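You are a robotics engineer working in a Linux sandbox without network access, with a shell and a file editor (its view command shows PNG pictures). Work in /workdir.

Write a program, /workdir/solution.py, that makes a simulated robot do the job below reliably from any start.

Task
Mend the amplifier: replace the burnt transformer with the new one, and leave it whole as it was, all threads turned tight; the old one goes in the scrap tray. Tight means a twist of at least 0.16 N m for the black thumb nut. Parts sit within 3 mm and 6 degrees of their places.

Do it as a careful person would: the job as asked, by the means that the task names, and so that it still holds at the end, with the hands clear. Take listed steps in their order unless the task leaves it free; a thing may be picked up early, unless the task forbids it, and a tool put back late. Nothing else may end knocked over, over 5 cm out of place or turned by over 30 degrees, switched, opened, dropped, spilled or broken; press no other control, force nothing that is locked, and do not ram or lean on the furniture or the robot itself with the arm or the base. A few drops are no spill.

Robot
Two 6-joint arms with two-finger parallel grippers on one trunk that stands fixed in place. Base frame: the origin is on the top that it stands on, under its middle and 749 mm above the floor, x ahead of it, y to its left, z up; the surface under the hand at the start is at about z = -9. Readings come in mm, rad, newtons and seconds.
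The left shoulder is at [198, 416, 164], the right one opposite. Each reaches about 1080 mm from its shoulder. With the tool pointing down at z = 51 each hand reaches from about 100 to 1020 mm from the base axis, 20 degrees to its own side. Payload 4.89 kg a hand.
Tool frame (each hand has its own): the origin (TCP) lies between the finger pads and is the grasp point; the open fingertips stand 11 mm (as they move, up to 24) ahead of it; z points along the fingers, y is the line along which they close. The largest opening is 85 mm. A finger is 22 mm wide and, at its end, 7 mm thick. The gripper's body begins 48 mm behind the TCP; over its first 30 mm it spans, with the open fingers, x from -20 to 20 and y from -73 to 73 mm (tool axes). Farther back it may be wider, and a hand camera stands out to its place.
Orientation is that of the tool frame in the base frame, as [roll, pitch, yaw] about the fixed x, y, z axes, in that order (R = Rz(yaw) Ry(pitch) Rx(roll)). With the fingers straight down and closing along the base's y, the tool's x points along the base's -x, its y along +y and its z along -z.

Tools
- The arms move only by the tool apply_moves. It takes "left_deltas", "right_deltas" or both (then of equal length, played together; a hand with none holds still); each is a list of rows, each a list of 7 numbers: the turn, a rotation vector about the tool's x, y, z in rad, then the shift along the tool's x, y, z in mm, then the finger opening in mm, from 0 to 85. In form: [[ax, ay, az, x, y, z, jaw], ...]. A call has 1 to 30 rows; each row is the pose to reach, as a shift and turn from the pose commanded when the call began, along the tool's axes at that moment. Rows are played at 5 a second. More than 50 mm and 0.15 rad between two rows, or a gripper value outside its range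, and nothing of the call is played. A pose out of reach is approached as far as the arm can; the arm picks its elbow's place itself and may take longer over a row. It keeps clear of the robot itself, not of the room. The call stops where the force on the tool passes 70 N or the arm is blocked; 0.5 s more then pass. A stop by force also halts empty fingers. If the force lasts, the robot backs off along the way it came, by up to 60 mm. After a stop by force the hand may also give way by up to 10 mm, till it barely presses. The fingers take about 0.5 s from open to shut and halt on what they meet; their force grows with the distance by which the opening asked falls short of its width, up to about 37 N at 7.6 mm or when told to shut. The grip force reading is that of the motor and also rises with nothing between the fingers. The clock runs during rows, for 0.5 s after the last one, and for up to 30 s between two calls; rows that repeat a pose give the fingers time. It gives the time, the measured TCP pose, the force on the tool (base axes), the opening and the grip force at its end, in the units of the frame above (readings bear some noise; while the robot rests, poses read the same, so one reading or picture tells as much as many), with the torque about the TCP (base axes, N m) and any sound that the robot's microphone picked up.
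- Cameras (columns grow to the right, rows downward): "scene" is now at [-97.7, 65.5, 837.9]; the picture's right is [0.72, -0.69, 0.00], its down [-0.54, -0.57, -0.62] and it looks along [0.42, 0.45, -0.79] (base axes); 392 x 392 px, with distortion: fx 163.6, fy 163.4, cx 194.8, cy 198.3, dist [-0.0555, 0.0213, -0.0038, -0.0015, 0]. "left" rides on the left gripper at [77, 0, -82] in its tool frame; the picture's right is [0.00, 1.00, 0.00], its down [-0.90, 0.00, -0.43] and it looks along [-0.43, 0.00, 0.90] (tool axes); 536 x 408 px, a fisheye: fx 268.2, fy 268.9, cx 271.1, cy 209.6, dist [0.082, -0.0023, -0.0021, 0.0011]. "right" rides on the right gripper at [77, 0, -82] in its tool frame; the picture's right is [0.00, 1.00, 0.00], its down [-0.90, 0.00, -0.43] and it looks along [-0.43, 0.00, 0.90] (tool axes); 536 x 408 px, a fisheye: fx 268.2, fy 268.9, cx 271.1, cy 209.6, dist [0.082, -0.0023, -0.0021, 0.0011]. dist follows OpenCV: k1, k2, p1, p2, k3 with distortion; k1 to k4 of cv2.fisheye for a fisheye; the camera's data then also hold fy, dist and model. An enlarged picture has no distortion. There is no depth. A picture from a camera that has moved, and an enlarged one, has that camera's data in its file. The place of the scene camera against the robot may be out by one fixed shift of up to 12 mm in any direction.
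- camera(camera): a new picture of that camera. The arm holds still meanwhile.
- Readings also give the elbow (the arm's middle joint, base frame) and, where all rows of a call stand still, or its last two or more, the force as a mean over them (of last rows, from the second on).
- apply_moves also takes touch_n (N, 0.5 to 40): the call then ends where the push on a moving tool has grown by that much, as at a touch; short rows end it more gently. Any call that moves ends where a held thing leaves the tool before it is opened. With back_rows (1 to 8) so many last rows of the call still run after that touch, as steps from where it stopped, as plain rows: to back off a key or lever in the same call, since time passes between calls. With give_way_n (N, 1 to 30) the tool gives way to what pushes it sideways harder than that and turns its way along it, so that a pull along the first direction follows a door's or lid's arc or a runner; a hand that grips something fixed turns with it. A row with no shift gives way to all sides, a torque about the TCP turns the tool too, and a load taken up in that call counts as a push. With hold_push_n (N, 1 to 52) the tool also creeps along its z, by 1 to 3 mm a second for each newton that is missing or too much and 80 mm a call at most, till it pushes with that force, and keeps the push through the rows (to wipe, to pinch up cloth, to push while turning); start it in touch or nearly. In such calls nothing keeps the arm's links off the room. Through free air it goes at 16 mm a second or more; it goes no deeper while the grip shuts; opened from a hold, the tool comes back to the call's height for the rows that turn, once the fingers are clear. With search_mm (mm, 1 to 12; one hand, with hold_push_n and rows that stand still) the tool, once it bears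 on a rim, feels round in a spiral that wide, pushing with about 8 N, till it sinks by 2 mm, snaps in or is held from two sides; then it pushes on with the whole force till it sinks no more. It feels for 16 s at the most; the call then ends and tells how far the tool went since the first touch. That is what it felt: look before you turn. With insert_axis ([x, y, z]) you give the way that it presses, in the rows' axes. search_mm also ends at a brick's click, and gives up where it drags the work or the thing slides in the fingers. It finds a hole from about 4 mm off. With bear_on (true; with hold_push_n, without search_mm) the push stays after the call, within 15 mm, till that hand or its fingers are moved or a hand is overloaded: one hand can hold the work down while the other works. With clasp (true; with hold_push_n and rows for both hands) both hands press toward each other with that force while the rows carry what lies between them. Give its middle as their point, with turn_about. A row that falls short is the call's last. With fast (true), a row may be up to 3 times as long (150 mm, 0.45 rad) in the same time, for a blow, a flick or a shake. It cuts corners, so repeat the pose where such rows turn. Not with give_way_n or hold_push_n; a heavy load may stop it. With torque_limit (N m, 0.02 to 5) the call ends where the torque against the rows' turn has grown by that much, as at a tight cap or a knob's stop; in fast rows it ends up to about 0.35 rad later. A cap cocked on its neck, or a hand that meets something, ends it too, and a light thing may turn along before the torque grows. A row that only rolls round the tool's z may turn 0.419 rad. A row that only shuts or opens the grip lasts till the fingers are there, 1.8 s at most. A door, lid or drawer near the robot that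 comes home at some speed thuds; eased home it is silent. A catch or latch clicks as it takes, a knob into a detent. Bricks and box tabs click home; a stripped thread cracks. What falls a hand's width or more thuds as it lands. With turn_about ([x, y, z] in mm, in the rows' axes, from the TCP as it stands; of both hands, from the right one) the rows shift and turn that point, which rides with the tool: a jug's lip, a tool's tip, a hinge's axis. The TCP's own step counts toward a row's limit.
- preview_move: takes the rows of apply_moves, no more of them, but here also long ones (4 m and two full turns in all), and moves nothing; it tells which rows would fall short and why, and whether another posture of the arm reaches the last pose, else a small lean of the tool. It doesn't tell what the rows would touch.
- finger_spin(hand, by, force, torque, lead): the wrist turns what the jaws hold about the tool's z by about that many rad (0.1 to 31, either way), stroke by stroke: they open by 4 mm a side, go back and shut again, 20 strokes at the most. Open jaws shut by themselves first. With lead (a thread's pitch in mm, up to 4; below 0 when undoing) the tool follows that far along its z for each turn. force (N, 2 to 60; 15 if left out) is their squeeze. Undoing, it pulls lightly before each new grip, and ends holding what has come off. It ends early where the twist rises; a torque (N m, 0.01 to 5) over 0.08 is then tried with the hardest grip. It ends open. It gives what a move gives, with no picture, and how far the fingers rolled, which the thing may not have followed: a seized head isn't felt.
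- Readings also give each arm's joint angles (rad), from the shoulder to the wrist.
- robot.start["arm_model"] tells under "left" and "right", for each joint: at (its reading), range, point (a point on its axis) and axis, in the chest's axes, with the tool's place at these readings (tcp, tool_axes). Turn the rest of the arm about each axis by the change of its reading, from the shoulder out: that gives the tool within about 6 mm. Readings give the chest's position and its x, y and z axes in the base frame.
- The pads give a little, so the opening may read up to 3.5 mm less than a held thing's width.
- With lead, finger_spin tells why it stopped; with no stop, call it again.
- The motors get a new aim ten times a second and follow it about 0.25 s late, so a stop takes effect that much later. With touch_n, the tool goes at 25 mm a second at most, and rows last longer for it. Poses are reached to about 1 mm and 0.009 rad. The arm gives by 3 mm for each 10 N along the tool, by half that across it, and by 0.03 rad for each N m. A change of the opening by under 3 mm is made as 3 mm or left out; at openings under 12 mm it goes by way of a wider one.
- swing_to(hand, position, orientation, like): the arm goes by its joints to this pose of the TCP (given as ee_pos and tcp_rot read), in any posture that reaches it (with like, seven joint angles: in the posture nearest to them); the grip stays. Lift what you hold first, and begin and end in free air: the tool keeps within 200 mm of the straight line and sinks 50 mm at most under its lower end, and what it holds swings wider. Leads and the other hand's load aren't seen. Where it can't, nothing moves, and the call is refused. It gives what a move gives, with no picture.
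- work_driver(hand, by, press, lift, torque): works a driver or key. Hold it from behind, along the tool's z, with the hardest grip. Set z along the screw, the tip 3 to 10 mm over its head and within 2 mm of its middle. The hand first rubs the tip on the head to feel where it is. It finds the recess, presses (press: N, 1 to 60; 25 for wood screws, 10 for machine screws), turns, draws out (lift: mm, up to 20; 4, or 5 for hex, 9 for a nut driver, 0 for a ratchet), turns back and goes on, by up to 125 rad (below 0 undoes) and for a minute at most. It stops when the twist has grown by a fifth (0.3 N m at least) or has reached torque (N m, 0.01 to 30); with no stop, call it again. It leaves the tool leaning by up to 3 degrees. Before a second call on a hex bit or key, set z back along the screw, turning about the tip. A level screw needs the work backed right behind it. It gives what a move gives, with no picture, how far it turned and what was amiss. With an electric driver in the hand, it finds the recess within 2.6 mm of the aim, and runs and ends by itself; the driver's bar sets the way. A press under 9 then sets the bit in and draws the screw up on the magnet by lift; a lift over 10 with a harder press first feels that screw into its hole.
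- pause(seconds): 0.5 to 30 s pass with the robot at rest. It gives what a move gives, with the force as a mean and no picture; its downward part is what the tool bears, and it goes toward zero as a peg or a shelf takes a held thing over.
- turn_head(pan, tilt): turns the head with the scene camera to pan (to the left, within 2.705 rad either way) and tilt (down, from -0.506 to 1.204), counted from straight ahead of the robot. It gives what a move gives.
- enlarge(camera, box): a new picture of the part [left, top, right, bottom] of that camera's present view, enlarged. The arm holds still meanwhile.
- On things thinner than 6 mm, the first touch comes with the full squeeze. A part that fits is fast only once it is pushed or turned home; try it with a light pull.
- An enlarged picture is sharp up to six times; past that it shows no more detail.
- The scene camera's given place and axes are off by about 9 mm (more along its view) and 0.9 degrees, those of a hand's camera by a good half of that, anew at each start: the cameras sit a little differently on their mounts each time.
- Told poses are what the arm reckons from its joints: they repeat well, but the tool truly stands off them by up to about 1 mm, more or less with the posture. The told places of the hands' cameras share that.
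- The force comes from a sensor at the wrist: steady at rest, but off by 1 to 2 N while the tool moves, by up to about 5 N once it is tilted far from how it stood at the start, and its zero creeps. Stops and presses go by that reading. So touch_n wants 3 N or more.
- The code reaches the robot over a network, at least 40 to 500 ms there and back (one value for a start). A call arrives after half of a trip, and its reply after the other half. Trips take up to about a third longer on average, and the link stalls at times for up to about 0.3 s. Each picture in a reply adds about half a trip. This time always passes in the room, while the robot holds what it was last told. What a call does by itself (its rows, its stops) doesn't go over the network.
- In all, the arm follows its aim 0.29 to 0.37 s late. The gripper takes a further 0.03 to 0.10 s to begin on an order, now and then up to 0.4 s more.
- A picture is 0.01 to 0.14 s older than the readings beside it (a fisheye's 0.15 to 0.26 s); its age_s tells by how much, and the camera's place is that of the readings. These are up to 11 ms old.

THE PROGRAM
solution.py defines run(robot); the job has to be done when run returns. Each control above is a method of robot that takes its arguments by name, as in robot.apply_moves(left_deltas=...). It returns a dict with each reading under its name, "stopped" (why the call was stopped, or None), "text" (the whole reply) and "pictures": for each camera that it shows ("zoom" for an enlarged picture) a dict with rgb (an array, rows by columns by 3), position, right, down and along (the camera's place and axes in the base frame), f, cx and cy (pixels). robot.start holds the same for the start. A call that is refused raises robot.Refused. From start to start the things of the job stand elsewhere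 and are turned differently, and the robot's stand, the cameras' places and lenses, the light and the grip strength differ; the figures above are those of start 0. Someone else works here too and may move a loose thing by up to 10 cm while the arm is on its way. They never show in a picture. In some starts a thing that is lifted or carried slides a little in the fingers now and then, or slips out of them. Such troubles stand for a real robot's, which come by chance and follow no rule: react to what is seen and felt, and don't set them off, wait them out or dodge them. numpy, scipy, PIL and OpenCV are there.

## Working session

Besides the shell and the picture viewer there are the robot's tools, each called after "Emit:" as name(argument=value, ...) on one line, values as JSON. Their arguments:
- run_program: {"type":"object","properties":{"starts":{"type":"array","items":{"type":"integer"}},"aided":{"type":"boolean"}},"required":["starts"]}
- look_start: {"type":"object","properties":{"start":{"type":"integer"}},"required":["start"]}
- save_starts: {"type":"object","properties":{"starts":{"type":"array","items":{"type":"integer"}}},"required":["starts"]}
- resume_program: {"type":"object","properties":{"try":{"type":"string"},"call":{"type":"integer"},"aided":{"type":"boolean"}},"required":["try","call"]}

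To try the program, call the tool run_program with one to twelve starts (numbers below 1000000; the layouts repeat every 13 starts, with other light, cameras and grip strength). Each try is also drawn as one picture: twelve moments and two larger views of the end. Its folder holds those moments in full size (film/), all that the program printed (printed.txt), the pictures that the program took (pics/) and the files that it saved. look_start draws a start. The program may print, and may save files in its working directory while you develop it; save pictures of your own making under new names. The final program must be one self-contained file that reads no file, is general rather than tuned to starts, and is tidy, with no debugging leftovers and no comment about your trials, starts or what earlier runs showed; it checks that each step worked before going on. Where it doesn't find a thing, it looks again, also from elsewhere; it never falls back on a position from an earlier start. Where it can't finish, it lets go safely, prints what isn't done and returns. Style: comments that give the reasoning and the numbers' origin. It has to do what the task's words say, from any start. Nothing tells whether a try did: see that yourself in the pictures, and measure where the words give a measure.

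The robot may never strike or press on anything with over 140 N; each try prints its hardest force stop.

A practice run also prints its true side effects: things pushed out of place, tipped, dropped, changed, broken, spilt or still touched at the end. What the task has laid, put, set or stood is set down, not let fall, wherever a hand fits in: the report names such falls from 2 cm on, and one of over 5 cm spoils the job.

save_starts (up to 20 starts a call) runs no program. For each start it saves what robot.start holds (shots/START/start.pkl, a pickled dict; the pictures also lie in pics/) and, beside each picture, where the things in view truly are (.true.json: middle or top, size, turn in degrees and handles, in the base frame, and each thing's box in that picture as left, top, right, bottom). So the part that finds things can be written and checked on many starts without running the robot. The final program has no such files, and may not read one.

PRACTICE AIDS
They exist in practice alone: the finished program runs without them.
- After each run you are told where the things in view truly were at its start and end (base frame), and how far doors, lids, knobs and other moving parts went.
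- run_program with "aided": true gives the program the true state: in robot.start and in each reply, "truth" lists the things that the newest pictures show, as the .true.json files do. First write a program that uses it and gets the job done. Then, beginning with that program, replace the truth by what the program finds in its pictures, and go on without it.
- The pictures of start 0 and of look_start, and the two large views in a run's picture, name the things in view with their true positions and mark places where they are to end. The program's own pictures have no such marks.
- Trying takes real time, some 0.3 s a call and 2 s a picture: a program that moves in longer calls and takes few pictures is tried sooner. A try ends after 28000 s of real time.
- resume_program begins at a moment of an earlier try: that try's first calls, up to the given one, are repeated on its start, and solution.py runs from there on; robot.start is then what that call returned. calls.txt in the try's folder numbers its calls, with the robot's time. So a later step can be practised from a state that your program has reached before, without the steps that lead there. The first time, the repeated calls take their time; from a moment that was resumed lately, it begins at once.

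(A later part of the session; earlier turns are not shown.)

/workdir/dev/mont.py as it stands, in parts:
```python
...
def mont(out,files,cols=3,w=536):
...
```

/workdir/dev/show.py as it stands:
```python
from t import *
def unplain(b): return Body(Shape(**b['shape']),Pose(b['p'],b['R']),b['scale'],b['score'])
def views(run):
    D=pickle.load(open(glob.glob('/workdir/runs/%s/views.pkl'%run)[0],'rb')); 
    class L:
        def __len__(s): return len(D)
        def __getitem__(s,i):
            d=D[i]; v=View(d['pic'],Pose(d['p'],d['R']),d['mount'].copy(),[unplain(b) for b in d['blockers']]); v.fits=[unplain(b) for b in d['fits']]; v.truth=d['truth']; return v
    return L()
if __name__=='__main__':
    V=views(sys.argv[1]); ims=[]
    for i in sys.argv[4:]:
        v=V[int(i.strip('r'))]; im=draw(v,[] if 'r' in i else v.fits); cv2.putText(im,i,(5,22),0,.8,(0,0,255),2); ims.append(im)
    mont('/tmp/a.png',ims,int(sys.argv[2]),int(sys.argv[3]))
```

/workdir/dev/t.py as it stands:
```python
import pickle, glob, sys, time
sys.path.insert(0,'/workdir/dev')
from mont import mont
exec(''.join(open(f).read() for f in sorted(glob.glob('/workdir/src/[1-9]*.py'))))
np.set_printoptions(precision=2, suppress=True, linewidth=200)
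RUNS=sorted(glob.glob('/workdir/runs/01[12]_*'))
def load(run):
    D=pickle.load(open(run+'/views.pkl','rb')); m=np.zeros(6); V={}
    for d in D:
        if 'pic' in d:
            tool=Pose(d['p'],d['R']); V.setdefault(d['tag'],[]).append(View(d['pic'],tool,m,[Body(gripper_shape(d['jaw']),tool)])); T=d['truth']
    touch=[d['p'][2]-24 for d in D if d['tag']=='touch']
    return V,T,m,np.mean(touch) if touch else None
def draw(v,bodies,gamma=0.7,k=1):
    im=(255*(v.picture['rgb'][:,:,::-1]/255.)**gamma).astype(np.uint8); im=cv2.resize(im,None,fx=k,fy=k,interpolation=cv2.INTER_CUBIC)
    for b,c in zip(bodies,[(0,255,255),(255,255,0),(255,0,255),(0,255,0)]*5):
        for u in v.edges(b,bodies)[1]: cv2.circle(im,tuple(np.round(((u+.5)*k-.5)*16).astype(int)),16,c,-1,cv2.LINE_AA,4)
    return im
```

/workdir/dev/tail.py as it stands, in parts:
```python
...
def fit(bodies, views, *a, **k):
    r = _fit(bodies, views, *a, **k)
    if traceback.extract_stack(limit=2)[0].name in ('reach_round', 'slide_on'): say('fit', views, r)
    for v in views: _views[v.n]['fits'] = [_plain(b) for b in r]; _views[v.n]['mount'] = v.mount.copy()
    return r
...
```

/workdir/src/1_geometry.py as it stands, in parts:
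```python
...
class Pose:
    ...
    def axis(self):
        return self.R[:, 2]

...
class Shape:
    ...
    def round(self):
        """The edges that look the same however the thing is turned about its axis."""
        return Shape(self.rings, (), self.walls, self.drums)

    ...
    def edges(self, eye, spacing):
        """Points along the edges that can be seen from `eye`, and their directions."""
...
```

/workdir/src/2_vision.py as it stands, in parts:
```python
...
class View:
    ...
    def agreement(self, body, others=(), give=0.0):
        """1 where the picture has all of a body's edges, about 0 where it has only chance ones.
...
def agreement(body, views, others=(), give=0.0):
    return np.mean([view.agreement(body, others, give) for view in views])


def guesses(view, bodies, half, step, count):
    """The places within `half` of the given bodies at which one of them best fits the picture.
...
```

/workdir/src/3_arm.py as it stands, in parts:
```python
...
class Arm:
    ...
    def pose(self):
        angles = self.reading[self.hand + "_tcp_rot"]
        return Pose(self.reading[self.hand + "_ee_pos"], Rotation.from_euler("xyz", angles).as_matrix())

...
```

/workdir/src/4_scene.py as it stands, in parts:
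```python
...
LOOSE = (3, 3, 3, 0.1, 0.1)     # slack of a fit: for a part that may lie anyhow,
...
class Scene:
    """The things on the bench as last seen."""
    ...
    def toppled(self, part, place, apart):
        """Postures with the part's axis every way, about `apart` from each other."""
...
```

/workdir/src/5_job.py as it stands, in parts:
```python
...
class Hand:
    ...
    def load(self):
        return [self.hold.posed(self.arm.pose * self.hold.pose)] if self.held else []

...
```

```bash
cd /workdir && ./hs 024; ./lg 024_start125 130 | grep -vE 'recognise|~ R' | head -90; ./build inject
```

```text
== 024_start125: ?chassis ?new C.thumb C.clamp S B.new C.new B.new B.clamp B.thumb T 
 14.4 > find_chassis . None
 29.8 < find_chassis [152.0 719.7 4.6 y-33.9 t0.0] s1.047 q0.85
 86.9 > find_part new
 101.4 triang (V13 V14) [221.6 455.4 -5.6 y-74.4 t0.0] s1.054 q0.88
 101.4 FOUND new [221.6 455.4 -5.6 y-74.4 t0.0] TRUE [225.0, 444.0, 9.0] y-74.0 t0 z[-5.0, 23.0] seatxy [ 216.83 -190.2 ]
 107.2 < find_tray [279.1 282.3 -5.6 y6.3 t0.0] s1.000 q0.00 [144.47 163.02]
 107.2 < find_things [152.5 723.2 4.5 y-34.2 t0.0] 1.05 [-4.23 2.53 -3.14] [0.14 0.11 0.38] bench -5.59 nut [ 0.03 -0.01 36.84]
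 115.8 < locate_chassis True [152.7 723.2 4.5 y-34.1 t0.0]
 115.8 < locate [152.7 723.2 43.4 y-34.2 t0.0] TRUE [153.0, 723.0, 51.0] y157.0 t0 z[44.0, 58.0]
 115.8 > clear_away thumb
 115.8 < choose [0.0 -0.0 26.3 y-45.0 t180.0]
 120.5 fit (V17) ([152.7 723.0 43.4 y-34.2 t0.0] s1.054 q0.75)
 124.1 ~ finger_spin fingers rolled: -15.184 | strokes: 6 (152.90 722.90 71.90) (0.20 0.30 -0.20) 38.90
 191.8 < choose [-0.0 -0.0 26.3 y-90.0 t180.0]
 199.6 fit (V18) ([152.6 722.7 45.6 y0.0 t0.0] s1.054 q0.75)
 206.1 ~ finger_spin fingers rolled: -15.359 | strokes: 6 | stopped: it has come off its thread and is still held (152.40 722.70 7
 274.9 < take [0.4 0.2 26.3 y69.7 t179.4] s1.067 q0.62 w/s 25.05
 274.9 > park
 274.9 < choose [38.1 788.1 -5.5 y-129.7 t0.6]
 280.6 < check_hold True [0.5 -0.3 26.6 y69.8 t179.5] s1.067 q0.70 world [38.6 788.3 54.0 y-129.7 t0.5]
 288.5 < lower -0.76
 300.4 triang (V22 V23) [37.1 788.6 -6.1 y-0.0 t0.0] s1.054 q0.80
 300.4 < locate [37.1 788.6 -6.1 y-0.0 t0.0] TRUE [38.0, 789.0, 2.0] y-27.0 t0 z[-5.0, 9.0]
 304.8 < locate_chassis True [152.4 722.7 4.5 y-34.0 t0.0]
 304.8 < locate [152.4 722.7 33.1 y-34.0 t0.0] TRUE [153.0, 723.0, 38.0] y-34.0 t0 z[33.0, 42.0]
 304.8 > clear_away clamp
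 304.8 < choose [0.0 -0.0 22.4 y-45.0 t180.0]
 309.5 fit (V25) ([152.3 722.2 33.1 y-34.0 t0.0] s1.054 q0.85)
 318.2 < take [0.2 0.0 22.4 y-45.5 t179.8] s1.051 q0.72 w/s 42.12
 320.3 > park
 320.3 < choose [238.0 860.0 -5.5 y-44.5 t0.2]
 324.4 < check_hold True [0.2 0.0 22.4 y-45.5 t179.8] s1.051 q0.72 world [237.8 860.3 54.6 y-44.6 t0.3]
 331.2 < lower 0.01
 341.6 triang (V29 V30) [237.8 861.3 -6.6 y0.0 t0.0] s1.054 q0.85
 341.6 < locate [237.8 861.3 -6.6 y0.0 t0.0] TRUE [238.0, 861.0, -1.0] y-44.0 t0 z[-5.0, 4.0]
 346.7 < locate_chassis True [152.3 722.6 4.5 y-34.2 t0.0]
 346.7 < locate [152.3 722.6 4.5 y-34.2 t0.0] TRUE [162.0, 716.0, 19.0] y-34.0 t0 z[5.0, 33.0]
 346.7 > scrap burnt
 346.7 < choose [-4.7 0.0 24.2 y-0.0 t154.8]
 352.6 fit (V32) ([152.5 722.5 4.5 y-34.3 t0.0] s1.054 q0.85)
 362.1 < take [-6.0 -0.1 24.3 y-0.2 t155.0] s1.054 q0.80 w/s 55.78
 365.0 < choose [290.9 282.3 -1.5 y-179.8 t0.3]
 373.7 < check_hold True [-6.0 -0.1 24.3 y-0.2 t155.0] s1.054 q0.80 world [291.3 283.1 69.1 y-179.7 t0.1]
 373.7 < recheck_tray True
 381.9 < lower -0.01
 392.6 triang (V36 V37) [291.2 283.0 -1.8 y-179.2 t0.0] s1.054 q0.81
 392.6 < locate [291.2 283.0 -1.8 y-179.2 t0.0] TRUE [280.0, 283.0, 13.0] y-179.0 t0 z[-1.0, 27.0]
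 401.4 triang (V38 V39) [221.6 455.4 -5.5 y-74.4 t0.0] s1.054 q0.89
 401.4 < locate [221.6 455.4 -5.5 y-74.4 t0.0] TRUE [225.0, 444.0, 9.0] y-74.0 t0 z[-5.0, 23.0]
 401.4 > build_in new
 401.4 > clear_away new
 401.4 < choose [3.3 3.3 24.2 y-135.0 t154.8]
 411.3 fit (V40) ([221.3 455.4 -5.5 y-74.3 t0.0] s1.054 q0.89)
 420.8 < take [-5.4 -0.1 24.3 y-132.6 t155.0] s1.055 q0.88 w/s 55.31
 424.1 > park
 424.1 < choose [346.2 539.9 -5.4 y0.5 t0.3]
 429.4 < check_hold True [-5.4 -0.1 24.3 y-132.6 t155.0] s1.055 q0.88 world [345.9 540.3 56.9 y0.4 t0.2]
 436.3 < lower 0.10
 446.9 triang (V44 V45) [346.5 539.8 -5.9 y0.4 t0.0] s1.054 q0.89
 446.9 < locate [346.5 539.8 -5.9 y0.4 t0.0] TRUE [358.0, 540.0, 9.0] y1.0 t0 z[-5.0, 23.0]
 446.9 > build_in new
 446.9 < choose [0.0 -0.0 21.3 y-0.0 t180.0]
 455.1 fit (V46) ([346.7 539.4 -5.9 y0.4 t0.0] s1.054 q0.88)
 464.7 < take [0.6 0.3 20.7 y-0.0 t179.6] s1.055 q0.89 w/s 55.78
 472.2 < locate_chassis True [152.2 722.7 4.5 y-34.0 t0.0]
 474.1 < check_hold True [0.6 0.3 20.7 y-0.0 t179.6] s1.055 q0.89 world [190.5 751.1 58.7 y-34.0 t0.4]
 478.5 > slide_on
 483.5 < check_hold True [0.6 0.3 20.7 y-0.0 t179.6] s1.055 q0.89 world [152.5 722.7 15.5 y-34.0 t0.3]
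 483.5 fit (V50) ([152.3 722.5 15.5 y-34.1 t0.3] s1.055 q0.82)
 483.5 < refit_seat [152.7 722.1 4.5 y-33.9 t0.0]
 489.8 < lower -0.34
 490.9 < check_hold True [0.5 0.5 20.7 y0.2 t179.6] s1.055 q0.89 world [152.9 721.9 4.2 y-33.7 t0.3]
 503.8 triang (V52 V53) [152.7 722.3 4.5 y-33.6 t0.0] s1.054 q0.84
 503.8 < refit_seat [152.8 722.3 4.5 y-34.1 t0.0]
 503.8 < locate [152.7 722.3 4.5 y-33.6 t0.0] TRUE [162.0, 716.0, 19.0] y-33.0 t0 z[5.0, 33.0]
 512.9 triang (V54 V55) [237.9 861.1 -6.3 y0.0 t0.0] s1.054 q0.83
 512.9 < locate [237.9 861.1 -6.3 y0.0 t0.0] TRUE [238.0, 861.0, -1.0] y-44.0 t0 z[-5.0, 4.0]
 512.9 > build_in clamp
 512.9 < choose [-0.0 -0.0 22.4 y-90.0 t180.0]
 517.8 fit (V56) ([237.8 861.1 -6.3 y0.0 t0.0] s1.054 q0.87)
 527.1 < take [0.6 0.1 22.6 y-90.3 t180.0] s1.060 q0.85 w/s 42.12
 534.0 < locate_chassis True [152.2 722.7 4.5 y-33.8 t0.0]
 536.2 < check_hold True [-0.2 0.2 22.7 y-90.3 t179.3] s1.060 q0.81 world [199.6 714.8 58.7 y8.3 t0.7]
 541.5 > slide_on
 546.6 < lower -0.79
 547.7 < check_hold True [0.2 0.3 22.8 y-90.3 t178.8] s1.060 q0.76 world [151.7 722.1 32.2 y8.3 t0.2]
 559.5 triang (V61 V62) [151.5 721.8 32.6 y8.5 t0.0] s1.054 q0.89
 559.5 < refit_seat [152.2 722.7 4.5 y-34.0 t0.0]
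 559.5 < locate [151.5 721.8 32.6 y8.5 t0.0] TRUE [152.0, 722.0, 38.0] y-36.0 t0 z[33.0, 42.0]
 567.5 triang (V63 V64) [37.3 788.4 -5.9 y0.0 t0.0] s1.054 q0.79
1767 solution.py
```

Emit:
run_program(starts=[126,127,128,129], aided=true)

```text
start 126: the program ran to its end; ended at 1784 s after 1008 calls; force stops 0; side effects: none; picture: runs/025_start126/film.png
truly, at the start (base frame, mm): amplifier chassis middle [236.0, 675.0, 20.0], turned -138.0 degrees; new transformer middle [235.0, 473.0, 8.0], turned -23.0 degrees; clamp disc middle [279.0, 703.0, 34.0], turned -138.0 degrees; black thumb nut middle [279.0, 703.0, 45.0], turned -138.0 degrees; burnt transformer middle [271.0, 696.0, 17.0], turned -138.0 degrees; scrap tray top [255.0, 270.0, -1.0], turned 94.0 degrees; amplifier leaflet middle [497.0, 342.0, 123.0], turned -85.0 degrees; scrap tray middle [255.0, 270.0, 6.0], turned -86.0 degrees; lantern deck middle [281.0, -490.0, 13.0], turned -81.0 degrees; dimmer switch middle [169.0, -367.0, 23.0], turned -86.0 degrees
truly, at the end (base frame, mm): 
Stopped: 8 goes at the thumb nut failed: the fingers didn't close on the thumb nut. Not done: tightening the nut.

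start 127: the program ran to its end; ended at 1441 s after 993 calls; force stops 0; side effects: none; picture: runs/025_start127/film.png
truly, at the start (base frame, mm): amplifier chassis middle [463.0, 462.0, 22.0], turned -96.0 degrees; new transformer middle [239.0, 350.0, 9.0], turned -179.0 degrees; clamp disc middle [478.0, 517.0, 38.0], turned -96.0 degrees; black thumb nut middle [478.0, 517.0, 51.0], turned -25.0 degrees; burnt transformer middle [477.0, 505.0, 19.0], turned -96.0 degrees; scrap tray top [212.0, 72.0, -2.0], turned 18.0 degrees; amplifier leaflet middle [620.0, 152.0, 134.0], turned -127.0 degrees; scrap tray middle [212.0, 72.0, 6.0], turned -162.0 degrees
truly, at the end (base frame, mm): amplifier chassis middle [463.0, 462.0, 22.0], turned -96.0 degrees; new transformer middle [477.0, 506.0, 19.0], turned -96.0 degrees; clamp disc middle [477.0, 517.0, 38.0], turned -56.0 degrees; black thumb nut middle [403.0, 605.0, 2.0], turned -44.0 degrees; burnt transformer middle [210.0, 73.0, 13.0], turned 134.0 degrees; scrap tray top [212.0, 72.0, -2.0], turned 18.0 degrees
Stopped: 8 goes at the thumb nut failed: the fingers didn't close on the thumb nut. Not done: tightening the nut.

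start 128: the program ran to its end; ended at 741 s after 357 calls; force stops 0; side effects: none; picture: runs/025_start128/film.png
truly, at the start (base frame, mm): amplifier chassis middle [243.0, 598.0, 22.0], turned -36.0 degrees; new transformer middle [301.0, 396.0, 10.0], turned -11.0 degrees; clamp disc middle [206.0, 635.0, 37.0], turned -36.0 degrees; black thumb nut middle [206.0, 635.0, 48.0], turned -36.0 degrees; burnt transformer middle [215.0, 629.0, 20.0], turned -36.0 degrees; scrap tray top [125.0, 244.0, 1.0], turned -153.0 degrees
truly, at the end (base frame, mm): amplifier chassis middle [242.0, 598.0, 22.0], turned -36.0 degrees; new transformer middle [301.0, 396.0, 10.0], turned -11.0 degrees; clamp disc middle [205.0, 635.0, 37.0], turned -36.0 degrees; burnt transformer middle [214.0, 628.0, 20.0], turned -36.0 degrees; scrap tray top [125.0, 244.0, 1.0], turned -153.0 degrees; amplifier leaflet middle [599.0, 419.0, 120.0], turned -88.0 degrees; dimmer switch middle [254.0, -525.0, 26.0], turned -78.0 degrees
Stopped: I can't find the thumb nut. Not done: taking off the nut, taking off the disc, scrapping the burnt transformer, fitting the new transformer, putting the disc back, tightening the nut.

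start 129: the program ran to its end; ended at 566 s after 330 calls; force stops 0; side effects: none; picture: runs/025_start129/film.png
truly, at the start (base frame, mm): amplifier chassis middle [310.0, 690.0, 16.0], turned -96.0 degrees; new transformer middle [302.0, 469.0, 4.0], turned -47.0 degrees; clamp disc middle [324.0, 741.0, 31.0], turned -96.0 degrees; black thumb nut middle [324.0, 741.0, 43.0], turned -74.0 degrees; burnt transformer middle [322.0, 730.0, 14.0], turned -96.0 degrees; scrap tray top [225.0, 199.0, -5.0], turned 90.0 degrees; scrap tray middle [225.0, 199.0, 3.0], turned -90.0 degrees
truly, at the end (base frame, mm): amplifier chassis middle [309.0, 744.0, 16.0], turned -95.0 degrees; new transformer middle [302.0, 469.0, 4.0], turned -47.0 degrees; clamp disc middle [322.0, 795.0, 31.0], turned -95.0 degrees; black thumb nut middle [321.0, 796.0, 47.0], turned -137.0 degrees; burnt transformer middle [321.0, 785.0, 14.0], turned -95.0 degrees; scrap tray top [225.0, 199.0, -5.0], turned 90.0 degrees; amplifier leaflet middle [543.0, 560.0, 131.0], turned -88.0 degrees; dimmer switch middle [316.0, -378.0, 17.0], turned -77.0 degrees; blue battery middle [320.0, -453.0, 8.0], turned -81.0 degrees; blue battery middle [325.0, -523.0, 8.0], turned 85.0 degrees; lantern deck middle [447.0, -480.0, 9.0], turned -72.0 degrees
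Stopped: 8 goes at the thumb nut failed: the thumb nut doesn't come free. Not done: taking off the nut, taking off the disc, scrapping the burnt transformer, fitting the new transformer, putting the disc back, tightening the nut.
```

```bash
cd /workdir && ./hs 025; ./lg 025_start129 150 | grep -vE 'recognise' | sed -n '/INJECTED/,$p' | head -32
```

```text
== 025_start126: ?chassis ?new C.thumb [thumb nut slipped] ?thumb C.thumb C.clamp [clamp disc slipped] ?clamp C.clamp S [burnt transformer slipped] ?burnt S [fingers didn't get down beside burnt transformer] S [tray can't be reached with this grip] S ?burnt B.new C.new B.new [new transformer slipped] ?new B.new C.new B.new B.clamp [clamp disc slipped] ?clamp B.clamp B.thumb [thumb nut slipped] ?thumb B.thumb C.thumb [fingers didn't close on thumb nut] B.thumb C.thumb [fingers didn't close on thumb nut] B.thumb C.thumb [fingers didn't close on thumb nut] B.thumb C.thumb [fingers didn't close on thumb nut] B.thumb C.thumb [fingers didn't close on thumb nut] B.thumb C.thumb [fingers didn't close on thumb nut] B.thumb C.thumb [fingers didn't close on thumb nut] [8 goes at thumb nut failed: fingers didn't close on thumb nut] 
== 025_start127: ?chassis ?new C.thumb [thumb nut slipped] ?thumb C.thumb C.clamp [clamp disc slipped] ?clamp C.clamp S [burnt transformer slipped] ?burnt S B.new [new transformer slipped] ?new B.new C.new ?new B.new C.new [fingers didn't get down beside new transformer] B.new C.new ?new B.new C.new [fingers didn't get down beside new transformer] B.new C.new [fingers didn't get down beside new transformer] B.new C.new B.new B.clamp [clamp disc slipped] ?clamp B.clamp C.clamp ?clamp B.clamp B.thumb [thumb nut slipped] ?thumb B.thumb C.thumb [fingers didn't close on thumb nut] B.thumb C.thumb [fingers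 didn't close on thumb nut] B.thumb C.thumb [fingers didn't close on thumb nut] B.thumb C.thumb [fingers didn't close on thumb nut] B.thumb C.thumb [fingers didn't close on thumb nut] B.thumb C.thumb [fingers didn't close on thumb nut] B.thumb C.thumb [fingers didn't close on thumb nut] [8 goes at thumb nut failed: fingers didn't close on thumb nut] 
== 025_start128: ?chassis ?new C.thumb [thumb nut slipped] ?thumb C.thumb [fingers didn't get down beside thumb nut] C.thumb [thumb nut slipped] C.thumb [fingers didn't close on thumb nut] C.thumb ?thumb [I can't find thumb nut] 
== 025_start129: ?chassis ?new C.thumb [thumb nut slipped] ?thumb C.thumb [thumb nut doesn't come free] C.thumb [thumb nut doesn't come free] C.thumb [thumb nut doesn't come free] C.thumb [thumb nut doesn't come free] C.thumb [thumb nut doesn't come free] C.thumb [thumb nut doesn't come free] C.thumb [thumb nut doesn't come free] [8 goes at thumb nut failed: thumb nut doesn't come free] 
 279.1 INJECTED
 280.7 !! Hitch the thumb nut slipped out of the fingers
 280.7 > let_go
 286.2 > find_part thumb
 307.7 triang (V23 V24) [373.0 699.4 94.9 y134.9 t104.0] s0.985 q0.31
 307.7 triang (V23 V24) [353.7 697.0 100.9 y139.1 t73.4] s0.985 q0.35
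 370.2 triang (V33 V34) [321.1 795.7 39.2 y-0.1 t0.0] s0.985 q0.76
 370.2 triang (V33 V34) [321.0 795.7 57.5 y-0.1 t180.0] s0.985 q0.51
 370.2 FOUND thumb [321.1 795.7 39.2 y-0.1 t0.0] TRUE [321.0, 796.0, 47.0] y-133.0 t0 z[40.0, 53.0] seatxy [-54.33 -8.76]
 370.2 < locate [321.1 795.7 39.2 y-0.1 t0.0] TRUE [321.0, 796.0, 47.0] y-133.0 t0 z[40.0, 53.0]
 370.2 > clear_away thumb
 370.2 < choose [-0.0 -0.0 26.4 y-112.5 t180.0]
 374.5 fit (V35) ([321.1 795.7 39.2 y-0.1 t0.0] s0.985 q0.75)
 381.2 < take [0.1 -0.3 26.7 y-112.6 t179.8] s0.987 q0.68 w/s 24.88
 381.2 ~ R2 TOUCH (320.80 795.80 65.80) (-0.10 -0.60 0.00) 24.50
 382.6 ~ R4 TOUCH (320.90 795.80 65.80) (0.00 0.00 0.50) 24.50
 384.1 < lower -0.10
 387.2 !! Hitch the thumb nut doesn't come free
 395.3 triang (V37 V38) [321.1 795.6 39.1 y0.0 t0.0] s0.985 q0.76
 395.3 < locate [321.1 795.6 39.1 y0.0 t0.0] TRUE [321.0, 796.0, 47.0] y-135.0 t0 z[40.0, 53.0]
 395.3 > clear_away thumb
 395.3 < choose [-0.0 -0.0 26.4 y-112.5 t180.0]
 399.4 fit (V39) ([321.2 795.7 39.1 y0.0 t0.0] s0.985 q0.71)
 409.9 < take [0.1 -0.0 25.7 y-112.5 t179.9] s0.986 q0.68 w/s 24.88
 409.9 ~ R2 TOUCH (320.90 795.60 64.80) (0.10 -0.40 0.80) 24.50
 411.4 ~ R4 TOUCH (320.90 795.60 64.80) (0.30 0.10 0.30) 24.50
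 412.8 < lower 0.00
 415.8 !! Hitch the thumb nut doesn't come free
 424.8 triang (V41 V42) [321.0 795.5 39.5 y0.0 t0.0] s0.985 q0.74
 424.8 < locate [321.0 795.5 39.5 y0.0 t0.0] TRUE [321.0, 796.0, 47.0] y-135.0 t0 z[40.0, 53.0]
 424.8 > clear_away thumb
 424.8 < choose [-0.0 -0.0 26.4 y-112.5 t180.0]
```

```bash
cd /workdir && ./lg 025_start127 150 | grep -vE 'recognise' | tac | sed '/INJECTED/q' | tac | head -50
```

```text
1242.5 INJECTED
1244.0 !! Hitch the thumb nut slipped out of the fingers
1244.0 > let_go
1249.0 > find_part thumb
1268.1 triang (V171 V172) [419.9 624.8 -9.0 y-0.2 t0.0] s1.046 q0.77
1268.1 triang (V171 V172) [419.9 624.8 10.1 y-0.2 t180.0] s1.046 q0.76
1268.1 FOUND thumb [419.9 624.8 10.1 y-0.2 t180.0] TRUE [420.0, 625.0, 2.0] y-44.0 t180 z[-5.0, 9.0] seatxy [-101.22 -68.52]
1268.1 < locate [419.9 624.8 10.1 y-0.2 t180.0] TRUE [420.0, 625.0, 2.0] y-44.0 t180 z[-5.0, 9.0]
1268.1 > build_in thumb
1268.1 > clear_away thumb
1268.1 < choose [17.8 -17.8 -8.2 y135.0 t65.9]
1273.8 fit (V173) ([420.0 624.7 9.9 y-0.2 t179.6] s1.046 q0.79)
1281.4 !! Hitch the fingers didn't close on the thumb nut
1281.4 > let_go
1292.6 triang (V174 V175) [416.6 621.1 -10.2 y-0.2 t0.0] s1.046 q0.77
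1292.6 triang (V174 V175) [416.7 621.2 8.6 y-0.2 t180.0] s1.046 q0.76
1292.6 < locate [416.7 621.2 8.6 y-0.2 t180.0] TRUE [416.0, 621.0, 2.0] y-32.0 t180 z[-5.0, 9.0]
1292.6 > build_in thumb
1292.6 > clear_away thumb
1292.6 < choose [17.8 -17.8 -8.2 y135.0 t65.9]
1298.2 fit (V176) ([416.5 620.8 9.9 y-0.2 t179.7] s1.046 q0.76)
1305.9 !! Hitch the fingers didn't close on the thumb nut
1305.9 > let_go
1317.0 triang (V177 V178) [414.2 618.4 -9.4 y-0.0 t0.0] s1.046 q0.77
1317.0 triang (V177 V178) [414.2 618.4 9.5 y-0.0 t180.0] s1.046 q0.77
1317.0 < locate [414.2 618.4 9.5 y-0.0 t180.0] TRUE [414.0, 618.0, 2.0] y-39.0 t180 z[-5.0, 9.0]
1317.0 > build_in thumb
1317.0 > clear_away thumb
1317.0 < choose [17.8 -17.8 -8.2 y135.0 t65.9]
1322.7 fit (V179) ([414.3 618.3 10.3 y-0.0 t179.9] s1.046 q0.76)
1330.3 !! Hitch the fingers didn't close on the thumb nut
1330.3 > let_go
1341.7 triang (V180 V181) [412.0 615.5 -9.8 y-0.0 t0.0] s1.046 q0.78
1341.7 triang (V180 V181) [412.1 615.6 9.1 y-0.0 t180.0] s1.046 q0.77
1341.7 < locate [412.1 615.6 9.1 y-0.0 t180.0] TRUE [411.0, 615.0, 2.0] y-25.0 t180 z[-5.0, 9.0]
1341.7 > build_in thumb
1341.7 > clear_away thumb
1341.7 < choose [17.8 -17.8 -8.2 y135.0 t65.9]
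1347.4 fit (V182) ([411.7 615.3 9.8 y0.0 t179.5] s1.046 q0.76)
1352.3 !! Hitch the fingers didn't close on the thumb nut
1352.3 > let_go
1364.2 triang (V183 V184) [409.7 612.4 -9.4 y-0.1 t0.0] s1.046 q0.77
1364.2 triang (V183 V184) [409.8 612.5 9.4 y-0.1 t180.0] s1.046 q0.77
1364.2 < locate [409.8 612.5 9.4 y-0.1 t180.0] TRUE [409.0, 612.0, 2.0] y-36.0 t180 z[-5.0, 9.0]
1364.2 > build_in thumb
1364.2 > clear_away thumb
1364.2 < choose [17.8 -17.8 -8.2 y135.0 t65.9]
1369.8 fit (V185) ([409.7 612.3 10.1 y-0.1 t179.9] s1.046 q0.75)
1377.5 !! Hitch the fingers didn't close on the thumb nut
1377.5 > let_go
```

```bash
cd /workdir && ./lg 025_start128 150 | sed -n '/INJECTED/,$p' | head -60
```

```text
 339.8 INJECTED
 341.5 !! Hitch the thumb nut slipped out of the fingers
 341.5 > let_go
 347.1 recognise V21 [139.2 733.7 15.6 y-135.0 t2.3] s0.967 q0.04
 347.1 > find_part thumb
 356.1 recognise V23 [192.4 681.2 -2.4 y-0.0 t4.2] s0.967 q0.84
 362.1 recognise V24 [191.9 680.5 -0.4 y-0.1 t3.6] s0.967 q0.82
 367.7 triang (V24 V25) [191.5 681.0 0.6 y-0.1 t0.0] s0.967 q0.74
 367.7 triang (V24 V25) [191.5 681.0 18.3 y-0.1 t180.0] s0.967 q0.73
 367.7 FOUND thumb [191.5 681.0 18.3 y-0.1 t180.0] TRUE [192.0, 681.0, 11.0] y142.0 t180 z[5.0, 18.0] seatxy [-38.12 28.96]
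 367.7 < locate [191.5 681.0 18.3 y-0.1 t180.0] TRUE [192.0, 681.0, 11.0] y142.0 t180 z[5.0, 18.0]
 367.7 > clear_away thumb
 367.7 < choose [-18.4 -18.4 -9.3 y45.0 t65.9]
 374.9 fit (V26) ([191.5 681.1 18.4 y-0.1 t179.6] s0.967 q0.80)
 377.1 ~ R8 TOUCH (173.20 699.80 30.20) (-1.10 1.60 -1.50) 33.60
 379.8 !! Hitch the fingers didn't get down beside the thumb nut
 379.8 > let_go
 387.5 recognise V27 [191.8 681.1 17.0 y-0.1 t178.8] s0.967 q0.86
 392.7 triang (V27 V28) [191.7 681.2 18.2 y-0.1 t180.0] s0.967 q0.75
 392.7 triang (V27 V28) [191.8 681.3 0.4 y-0.1 t0.0] s0.967 q0.76
 392.7 < locate [191.7 681.2 18.2 y-0.1 t180.0] TRUE [192.0, 681.0, 11.0] y142.0 t180 z[5.0, 18.0]
 392.7 > clear_away thumb
 392.7 < choose [-16.5 -6.8 -12.9 y22.5 t51.6]
 400.0 fit (V29) ([191.9 681.2 18.0 y-0.1 t179.1] s0.967 q0.76)
 411.5 < take [0.8 0.2 22.8 y-33.3 t51.6] s0.967 q0.75 w/s 22.35
 411.5 ~ R1 the held thing left the tool (175.70 687.70 31.90) (-1.10 1.70 -1.50) 14.80
 412.7 !! Hitch the thumb nut slipped out of the fingers
 412.7 > let_go
 420.8 recognise V31 [200.0 678.5 16.7 y-0.6 t179.4] s0.967 q0.80
 426.0 triang (V31 V32) [200.0 678.5 17.8 y-0.6 t180.0] s0.967 q0.72
 426.0 triang (V31 V32) [200.0 678.6 0.1 y-0.6 t0.0] s0.967 q0.70
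 426.0 < locate [200.0 678.5 17.8 y-0.6 t180.0] TRUE [200.0, 679.0, 11.0] y125.0 t180 z[5.0, 18.0]
 426.0 > clear_away thumb
 426.0 < choose [-24.1 -10.0 -9.3 y22.5 t65.9]
 433.5 fit (V33) ([200.7 678.4 17.1 y-0.6 t178.9] s0.967 q0.82)
 443.1 !! Hitch the fingers didn't close on the thumb nut
 443.1 > let_go
 451.4 recognise V34 [204.3 678.2 16.5 y-0.6 t179.8] s0.967 q0.83
 456.7 triang (V34 V35) [204.1 678.3 18.4 y-0.6 t180.0] s0.967 q0.70
 456.7 triang (V34 V35) [204.1 678.3 0.7 y-0.6 t0.0] s0.967 q0.73
 456.7 < locate [204.1 678.3 18.4 y-0.6 t180.0] TRUE [204.0, 678.0, 11.0] y114.0 t180 z[5.0, 18.0]
 456.7 > clear_away thumb
 456.7 < choose [-0.0 -9.3 -15.3 y90.0 t34.4]
 462.4 fit (V36) ([204.0 678.1 17.1 y-0.6 t179.5] s0.967 q0.78)
 473.6 < take [-0.5 0.5 18.1 y-90.2 t34.3] s0.967 q0.72 w/s 24.41
 476.8 > park
 476.8 < choose [133.2 732.0 12.8 y90.1 t111.3]
 483.8 < check_hold True [-0.2 0.2 16.9 y-90.1 t32.5] s0.967 q0.64 world [134.1 732.1 71.7 y89.8 t113.2]
 490.2 ~ R6 TOUCH (143.80 732.60 26.80) (0.90 -0.60 -0.40) 23.60
 492.1 < lower 0.49
 502.1 recognise V40 [130.7 738.8 -5.6 y-0.5 t13.7] s0.967 q0.18
 502.1 > find_part thumb
 513.3 recognise V42 [120.9 733.7 8.4 y-9.2 t55.1] s0.967 q0.36
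 517.1 recognise V43 [121.0 734.4 9.4 y-8.9 t53.1] s0.967 q0.35
 521.1 recognise V44 [134.4 735.5 4.7 y-4.6 t31.5] s0.967 q0.33
 525.4 recognise V45 [185.0 646.7 16.1 y-34.1 t85.2] s0.967 q0.46
 534.1 recognise V47 [263.2 523.4 61.9 y-32.7 t86.4] s0.967 q0.48
 538.7 recognise V48 [148.8 591.6 16.2 y-30.6 t84.1] s0.967 q0.44
 543.0 recognise V49 [233.1 536.7 78.5 y-38.1 t92.1] s0.967 q0.46
 548.5 recognise V50 [363.4 612.6 26.1 y-36.4 t90.6] s0.967 q0.52
```

```bash
cd /workdir && ./py dev/show.py 025_start128 4 330 38 39r 40r 41r; ./py - <<'E'
from show import *
import pickle
V=pickle.load(open('/workdir/runs/025_start128/views.pkl','rb'))
for i in range(38,len(V)):
    t=V[i]['truth'].get('black thumb nut'); print(i,t['centre'],t['tilt'],end='; ')
E
```

```text
38 [128.0, 732.0, 69.0] 112; 39 [128.0, 732.0, 69.0] 112; 40 [131.0, 735.0, 9.0] 90; 41 [131.0, 735.0, 9.0] 90; 42 [131.0, 735.0, 9.0] 90; 43 [131.0, 735.0, 9.0] 90; 44 [131.0, 735.0, 9.0] 90; 45 [131.0, 735.0, 9.0] 90; 46 [131.0, 735.0, 9.0] 90; 47 [131.0, 735.0, 9.0] 90; 48 [131.0, 735.0, 9.0] 90; 49 [131.0, 735.0, 9.0] 90; 50 [131.0, 735.0, 9.0] 90; 51 [131.0, 735.0, 9.0] 90; 52 [131.0, 735.0, 9.0] 90; 53 [131.0, 735.0, 9.0] 90; 54 [131.0, 735.0, 9.0] 90; 55 [131.0, 735.0, 9.0] 90; 56 [131.0, 735.0, 9.0] 90; 57 [131.0, 735.0, 9.0] 90; 58 [131.0, 735.0, 9.0] 90; 59 [131.0, 735.0, 9.0] 90; 60 [131.0, 735.0, 9.0] 90; 61 [131.0, 735.0, 9.0] 90; 62 [131.0, 735.0, 9.0] 90; 63 [131.0, 735.0, 9.0] 90; 64 [131.0, 735.0, 9.0] 90; 65 [131.0, 735.0, 9.0] 90; 66 [131.0, 735.0, 9.0] 90; 67 [131.0, 735.0, 9.0] 90; 68 [131.0, 735.0, 9.0] 90; 69 [131.0, 735.0, 9.0] 90; 70 [131.0, 735.0, 9.0] 90; 71 [131.0, 735.0, 9.0] 90; 72 [131.0, 735.0, 9.0] 90; 73 [131.0, 735.0, 9.0] 90; 74 [131.0, 735.0, 9.0] 90; 75 [131.0, 735.0, 9.0]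 90; 76 [131.0, 735.0, 9.0] 90; 77 [131.0, 735.0, 9.0] 90; 78 [131.0, 735.0, 9.0] 90; 79 [131.0, 735.0, 9.0] 90; 80 [131.0, 735.0, 9.0] 90; 
```

View /tmp/a.png

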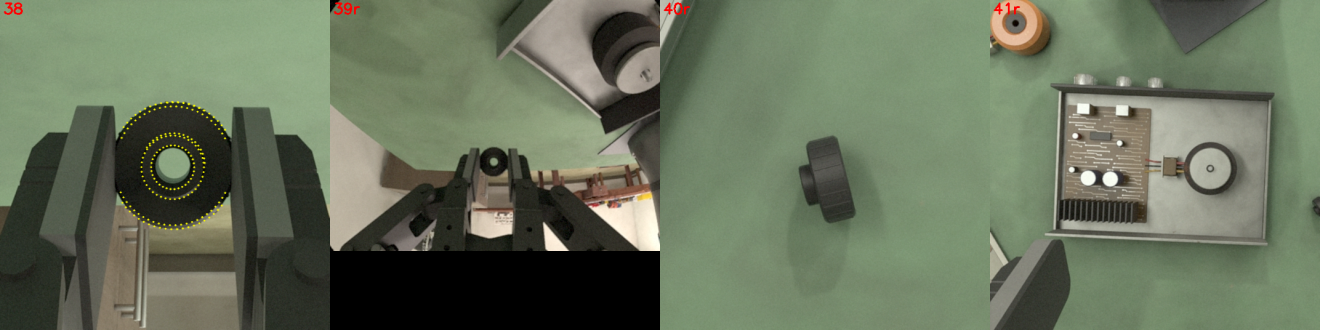

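```bash
cd /workdir && cat dev/show.py | head -50; ./py - <<'E'
from show import *
V=views('025_start128')
sc=Scene(np.array([60,420,0.])); sc.scale=.967; sc.bench=-3.3
for n in (40,44):
    v=V[n]
    P=sc.toppled(sc.nut,np.array([131,735,0.]),0.25)
    G=guesses(v,P,28,1.0,1)
    for g in G[:8]:
        f,=fit([g],[v],(*LOOSE,0),reach=2.5)
        print(n,g.pose.p.round(1),g.pose.axis.round(2),round(g.score,2),'->',f.pose.p.round(1),f.pose.axis.round(2),round(f.score,2))
    for g in [g for g in G if abs(g.pose.axis[2])<0.15][:3]:
        f,=fit([g],[v],(*LOOSE,0),reach=2.5)
        print(' side',g.pose.p.round(1),g.pose.axis.round(2),round(g.score,2),'->',f.pose.p.round(1),f.pose.axis.round(2),round(f.score,2))
E
./py dev/show.py 025_start128 3 400 40r 42r 44r
```

```text
from t import *
def unplain(b): return Body(Shape(**b['shape']),Pose(b['p'],b['R']),b['scale'],b['score'])
def views(run):
    D=pickle.load(open(glob.glob('/workdir/runs/%s/views.pkl'%run)[0],'rb')); 
    class L:
        def __len__(s): return len(D)
        def __getitem__(s,i):
            d=D[i]; v=View(d['pic'],Pose(d['p'],d['R']),d['mount'].copy(),[unplain(b) for b in d['blockers']]); v.fits=[unplain(b) for b in d['fits']]; v.truth=d['truth']; return v
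    return L()
if __name__=='__main__':
    V=views(sys.argv[1]); ims=[]
    for i in sys.argv[4:]:
        v=V[int(i.strip('r'))]; im=draw(v,[] if 'r' in i else v.fits); cv2.putText(im,i,(5,22),0,.8,(0,0,255),2); ims.append(im)
    mont('/tmp/a.png',ims,int(sys.argv[2]),int(sys.argv[3]))
40 [134.1 735.    7.3] [-0.46  0.    0.89] 0.63 -> [134.8 734.7   4.1] [-0.55 -0.02  0.83] 0.28
40 [133.6 738.1   7.3] [-0.4  -0.23  0.89] 0.63 -> [134.7 734.9   4.5] [-0.54 -0.04  0.84] 0.28
40 [129.  731.9   7.3] [0.   0.46 0.89] 0.63 -> [130.3 730.2   1.2] [-0.11  0.54  0.84] 0.19
40 [121.  732.4  11.8] [0.8  0.18 0.57] 0.63 -> [121.5 733.9   6.3] [0.79 0.07 0.61] 0.31
40 [122.2 734.5   8.8] [ 0.66 -0.06  0.75] 0.62 -> [121.4 734.3   6.7] [0.75 0.01 0.66] 0.26
40 [124.9 734.    7.3] [ 0.46 -0.    0.89] 0.62 -> [123.9 734.7   4.3] [ 0.55 -0.03  0.83] 0.24
40 [130.7 737.3   6. ] [-0.19 -0.15  0.97] 0.62 -> [133.7 733.9   4.7] [-0.47  0.09  0.88] 0.27
40 [128.  742.1   7.3] [ 0.   -0.46  0.89] 0.62 -> [130.3 742.4  -4. ] [-0.21 -0.47  0.86] 0.17
 side [139.  735.6  18.4] [-0.99 -0.06 -0.12] 0.58 -> [138.2 734.8   9.9] [-1.   -0.03  0.  ] 0.51
 side [137.  734.6  16.2] [-0.99 -0.06  0.12] 0.55 -> [138.2 734.8  10.2] [-1.   -0.03  0.  ] 0.5
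 side [165.8 704.4  18.4] [-0.76  0.63 -0.12] 0.49 -> [165.5 704.6  19.6] [-0.75  0.65 -0.1 ] 0.08
44 [130.  731.9   7.3] [0.   0.46 0.89] 0.64 -> [130.6 730.   13.1] [-0.07  0.57  0.82] 0.25
44 [122.2 735.5   8.8] [ 0.66 -0.06  0.75] 0.64 -> [121.1 734.7   6.2] [0.75 0.02 0.66] 0.32
44 [126.9 735.5   6. ] [0.23 0.05 0.97] 0.64 -> [126.9 734.1  -0.5] [0.24 0.14 0.96] 0.23
44 [128.1 734.1   6. ] [0.1  0.22 0.97] 0.63 -> [126.9 734.9 -21.7] [0.13 0.22 0.97] 0.31
44 [124.9 735.    7.3] [ 0.46 -0.    0.89] 0.63 -> [124.6 735.1   3.3] [ 0.48 -0.01  0.87] 0.27
44 [126.9 737.6   7.3] [ 0.23 -0.4   0.89] 0.63 -> [126.3 739.  -11. ] [ 0.25 -0.42  0.87] 0.21
44 [134.1 735.    7.3] [-0.46  0.    0.89] 0.63 -> [134.6 735.5   4.3] [-0.54 -0.05  0.84] 0.32
44 [128.  743.1   7.3] [ 0.   -0.46  0.89] 0.62 -> [130.2 742.9  -7.5] [-0.2  -0.44  0.88] 0.24
 side [139.  735.6  18.4] [-0.99 -0.06 -0.12] 0.56 -> [138.1 735.5   7.5] [-1.   -0.04  0.01] 0.5
 side [137.  735.6  16.2] [-0.99 -0.06  0.12] 0.55 -> [138.1 735.5   7.4] [-1.   -0.04  0.01] 0.52
 side [118.9 733.4  18.4] [ 0.98  0.19 -0.12] 0.45 -> [119.9 733.7  17.1] [ 0.99  0.12 -0.06] 0.28
```

View /tmp/a.png

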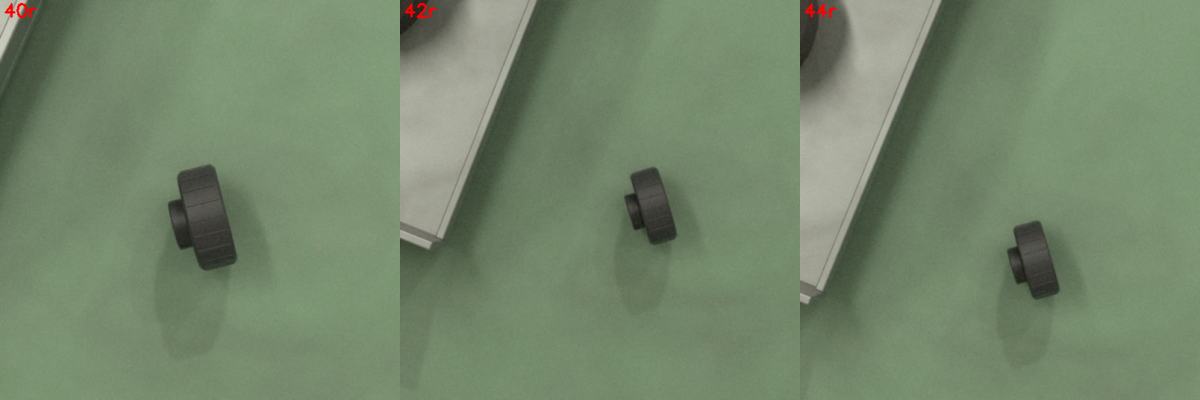

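```bash
cd /workdir && cat dev/post2.py; ./py - <<'E'
from show import *
V=views('025_start128')
sc=Scene(np.array([60,420,0.])); sc.scale=.967; sc.bench=-3.3
ims=[]
for n in (40,44):
    v=V[n]
    P=sc.toppled(sc.nut,np.array([131,735,0.]),np.pi/12)
    for step in (1.0,0.6):
      G=guesses(v,P,28,step,1)
      print(n,step,'rank of side',[ (i,round(g.score,2)) for i,g in enumerate(G) if g.pose.axis[0]<-0.98][:2], round(G[0].score,2))
      for give in (0,0.3,0.6):
        H=sorted(G,key=lambda g:-v.agreement(g,give=give))
        print('  give',give,[(g.pose.axis.round(1).tolist(),round(v.agreement(g,give=give),2)) for g in H[:3]])
    g=[g for g in G if g.pose.axis[0]<-0.98][0]
    f,=fit([g],[v],(*LOOSE,0),reach=2.5); print(f.score,len(v.edges(f)[0]))
    im=draw(v,[f]); h=im.shape[0]; ims.append(im[h//3:3*h//4,h//3:3*h//4])
mont('/tmp/a.png',ims,2,450)
E
```

```text
import os; os.environ['OMP_NUM_THREADS']=os.environ['OPENBLAS_NUM_THREADS']='1'
from drops import *
from multiprocessing import Pool
cv2.setNumThreads(1)
C=list(cases()); 
def job(i):
    c=C[i]; sc,p=c['sc'],c['part']; out=c['name']+' t%d:'%c['tilt']; p.fallen=True
    for v in c['close']: v.blockers+= [Body(sc.assembly(sc.stack),sc.seat,sc.scale)]
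    v=c['close'][2]; V=c['close'][:2]
    place=c['c']+[6,-5,0]; post=sc.postures(p,place)[2:3]+sc.toppled(p,place,0.25)
    post=[b.posed(b.pose+(c['c'][2]+3-b.outward(p.height/2*UP)[2])*UP) for b in post]
    b=find_round(v,post,28,LOOSE,step=max(p.width/30,1.0))
    b=find_round(V[0],[b.posed(b.pose+dz*UP) for dz in range(-21,22,6)]+sc.postures(p,b.outward(p.height/2*UP)),15,LOOSE)
    out+=' q%.2f'%b.score
    for s in (b,p.turned_over(b)):
        t=triangulate(s,V); out+=' (t%d q%.2f n%d %s)'%(np.degrees(t.pose.tilt),t.score,len(V[0].edges(t)[0]),'+' if p.matches(V[0],t) else '-')
    m=p.measure(b,V)
    if p is sc.disc:
        face=p.height*(b.inward(V[0].eye)[2]>p.band)*UP; out+=' shade %.2f'%(np.median(sample(V[0].image,V[0].project(b.outward(12*CIRCLE+face))))-np.percentile(V[0].image,75))
    return out+(' OK' if m and abs(np.degrees(m.pose.tilt)-c['tilt'])<8 else ' <<<<<<')
with Pool(2) as P: print('\n'.join(sorted(P.map(job,range(len(C))),key=lambda s:s[3:6])))
40 1.0 rank of side [(23, 0.58), (112, 0.41)] 0.64
  give 0 [([-1.0, -0.1, 0.0], np.float64(0.33)), ([-0.9, -0.1, -0.5], np.float64(0.19)), ([-0.7, 0.2, 0.7], np.float64(0.18))]
  give 0.3 [([-1.0, -0.1, 0.0], np.float64(0.68)), ([-0.9, -0.1, -0.5], np.float64(0.54)), ([-0.2, -0.4, -0.9], np.float64(0.52))]
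  give 0.6 [([-1.0, -0.1, 0.0], np.float64(0.73)), ([-0.9, -0.1, -0.5], np.float64(0.66)), ([-0.2, -0.4, -0.9], np.float64(0.63))]
40 0.6 rank of side [(0, 0.59), (118, 0.34)] 0.59
  give 0 [([-1.0, -0.1, 0.0], np.float64(0.26)), ([-0.5, -0.1, 0.9], np.float64(0.22)), ([0.7, -0.1, 0.7], np.float64(0.21))]
  give 0.3 [([-1.0, -0.1, 0.0], np.float64(0.64)), ([-0.5, -0.1, 0.9], np.float64(0.54)), ([0.7, -0.1, -0.7], np.float64(0.51))]
  give 0.6 [([-1.0, -0.1, 0.0], np.float64(0.69)), ([0.0, -0.3, -1.0], np.float64(0.62)), ([-0.8, -0.3, -0.5], np.float64(0.62))]
0.5086105823685968 266
44 1.0 rank of side [(27, 0.57), (94, 0.45)] 0.66
  give 0 [([-1.0, -0.1, 0.0], np.float64(0.38)), ([-0.5, -0.1, 0.9], np.float64(0.33)), ([0.7, -0.1, 0.7], np.float64(0.28))]
  give 0.3 [([-1.0, -0.1, 0.0], np.float64(0.58)), ([-0.5, -0.1, 0.9], np.float64(0.53)), ([0.7, -0.1, 0.7], np.float64(0.48))]
  give 0.6 [([-1.0, -0.1, 0.0], np.float64(0.72)), ([-0.9, -0.1, -0.5], np.float64(0.64)), ([0.8, 0.2, 0.5], np.float64(0.64))]
44 0.6 rank of side [(0, 0.59), (110, 0.36)] 0.59
  give 0 [([-1.0, -0.1, 0.0], np.float64(0.44)), ([-0.5, -0.1, 0.9], np.float64(0.31)), ([0.8, 0.2, 0.5], np.float64(0.29))]
  give 0.3 [([-1.0, -0.1, 0.0], np.float64(0.64)), ([-0.5, -0.1, 0.9], np.float64(0.51)), ([0.8, 0.2, 0.5], np.float64(0.49))]
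  give 0.6 [([-1.0, -0.1, 0.0], np.float64(0.77)), ([0.8, 0.2, 0.5], np.float64(0.64)), ([0.3, 0.1, -1.0], np.float64(0.63))]
0.5200120468089644 282
```

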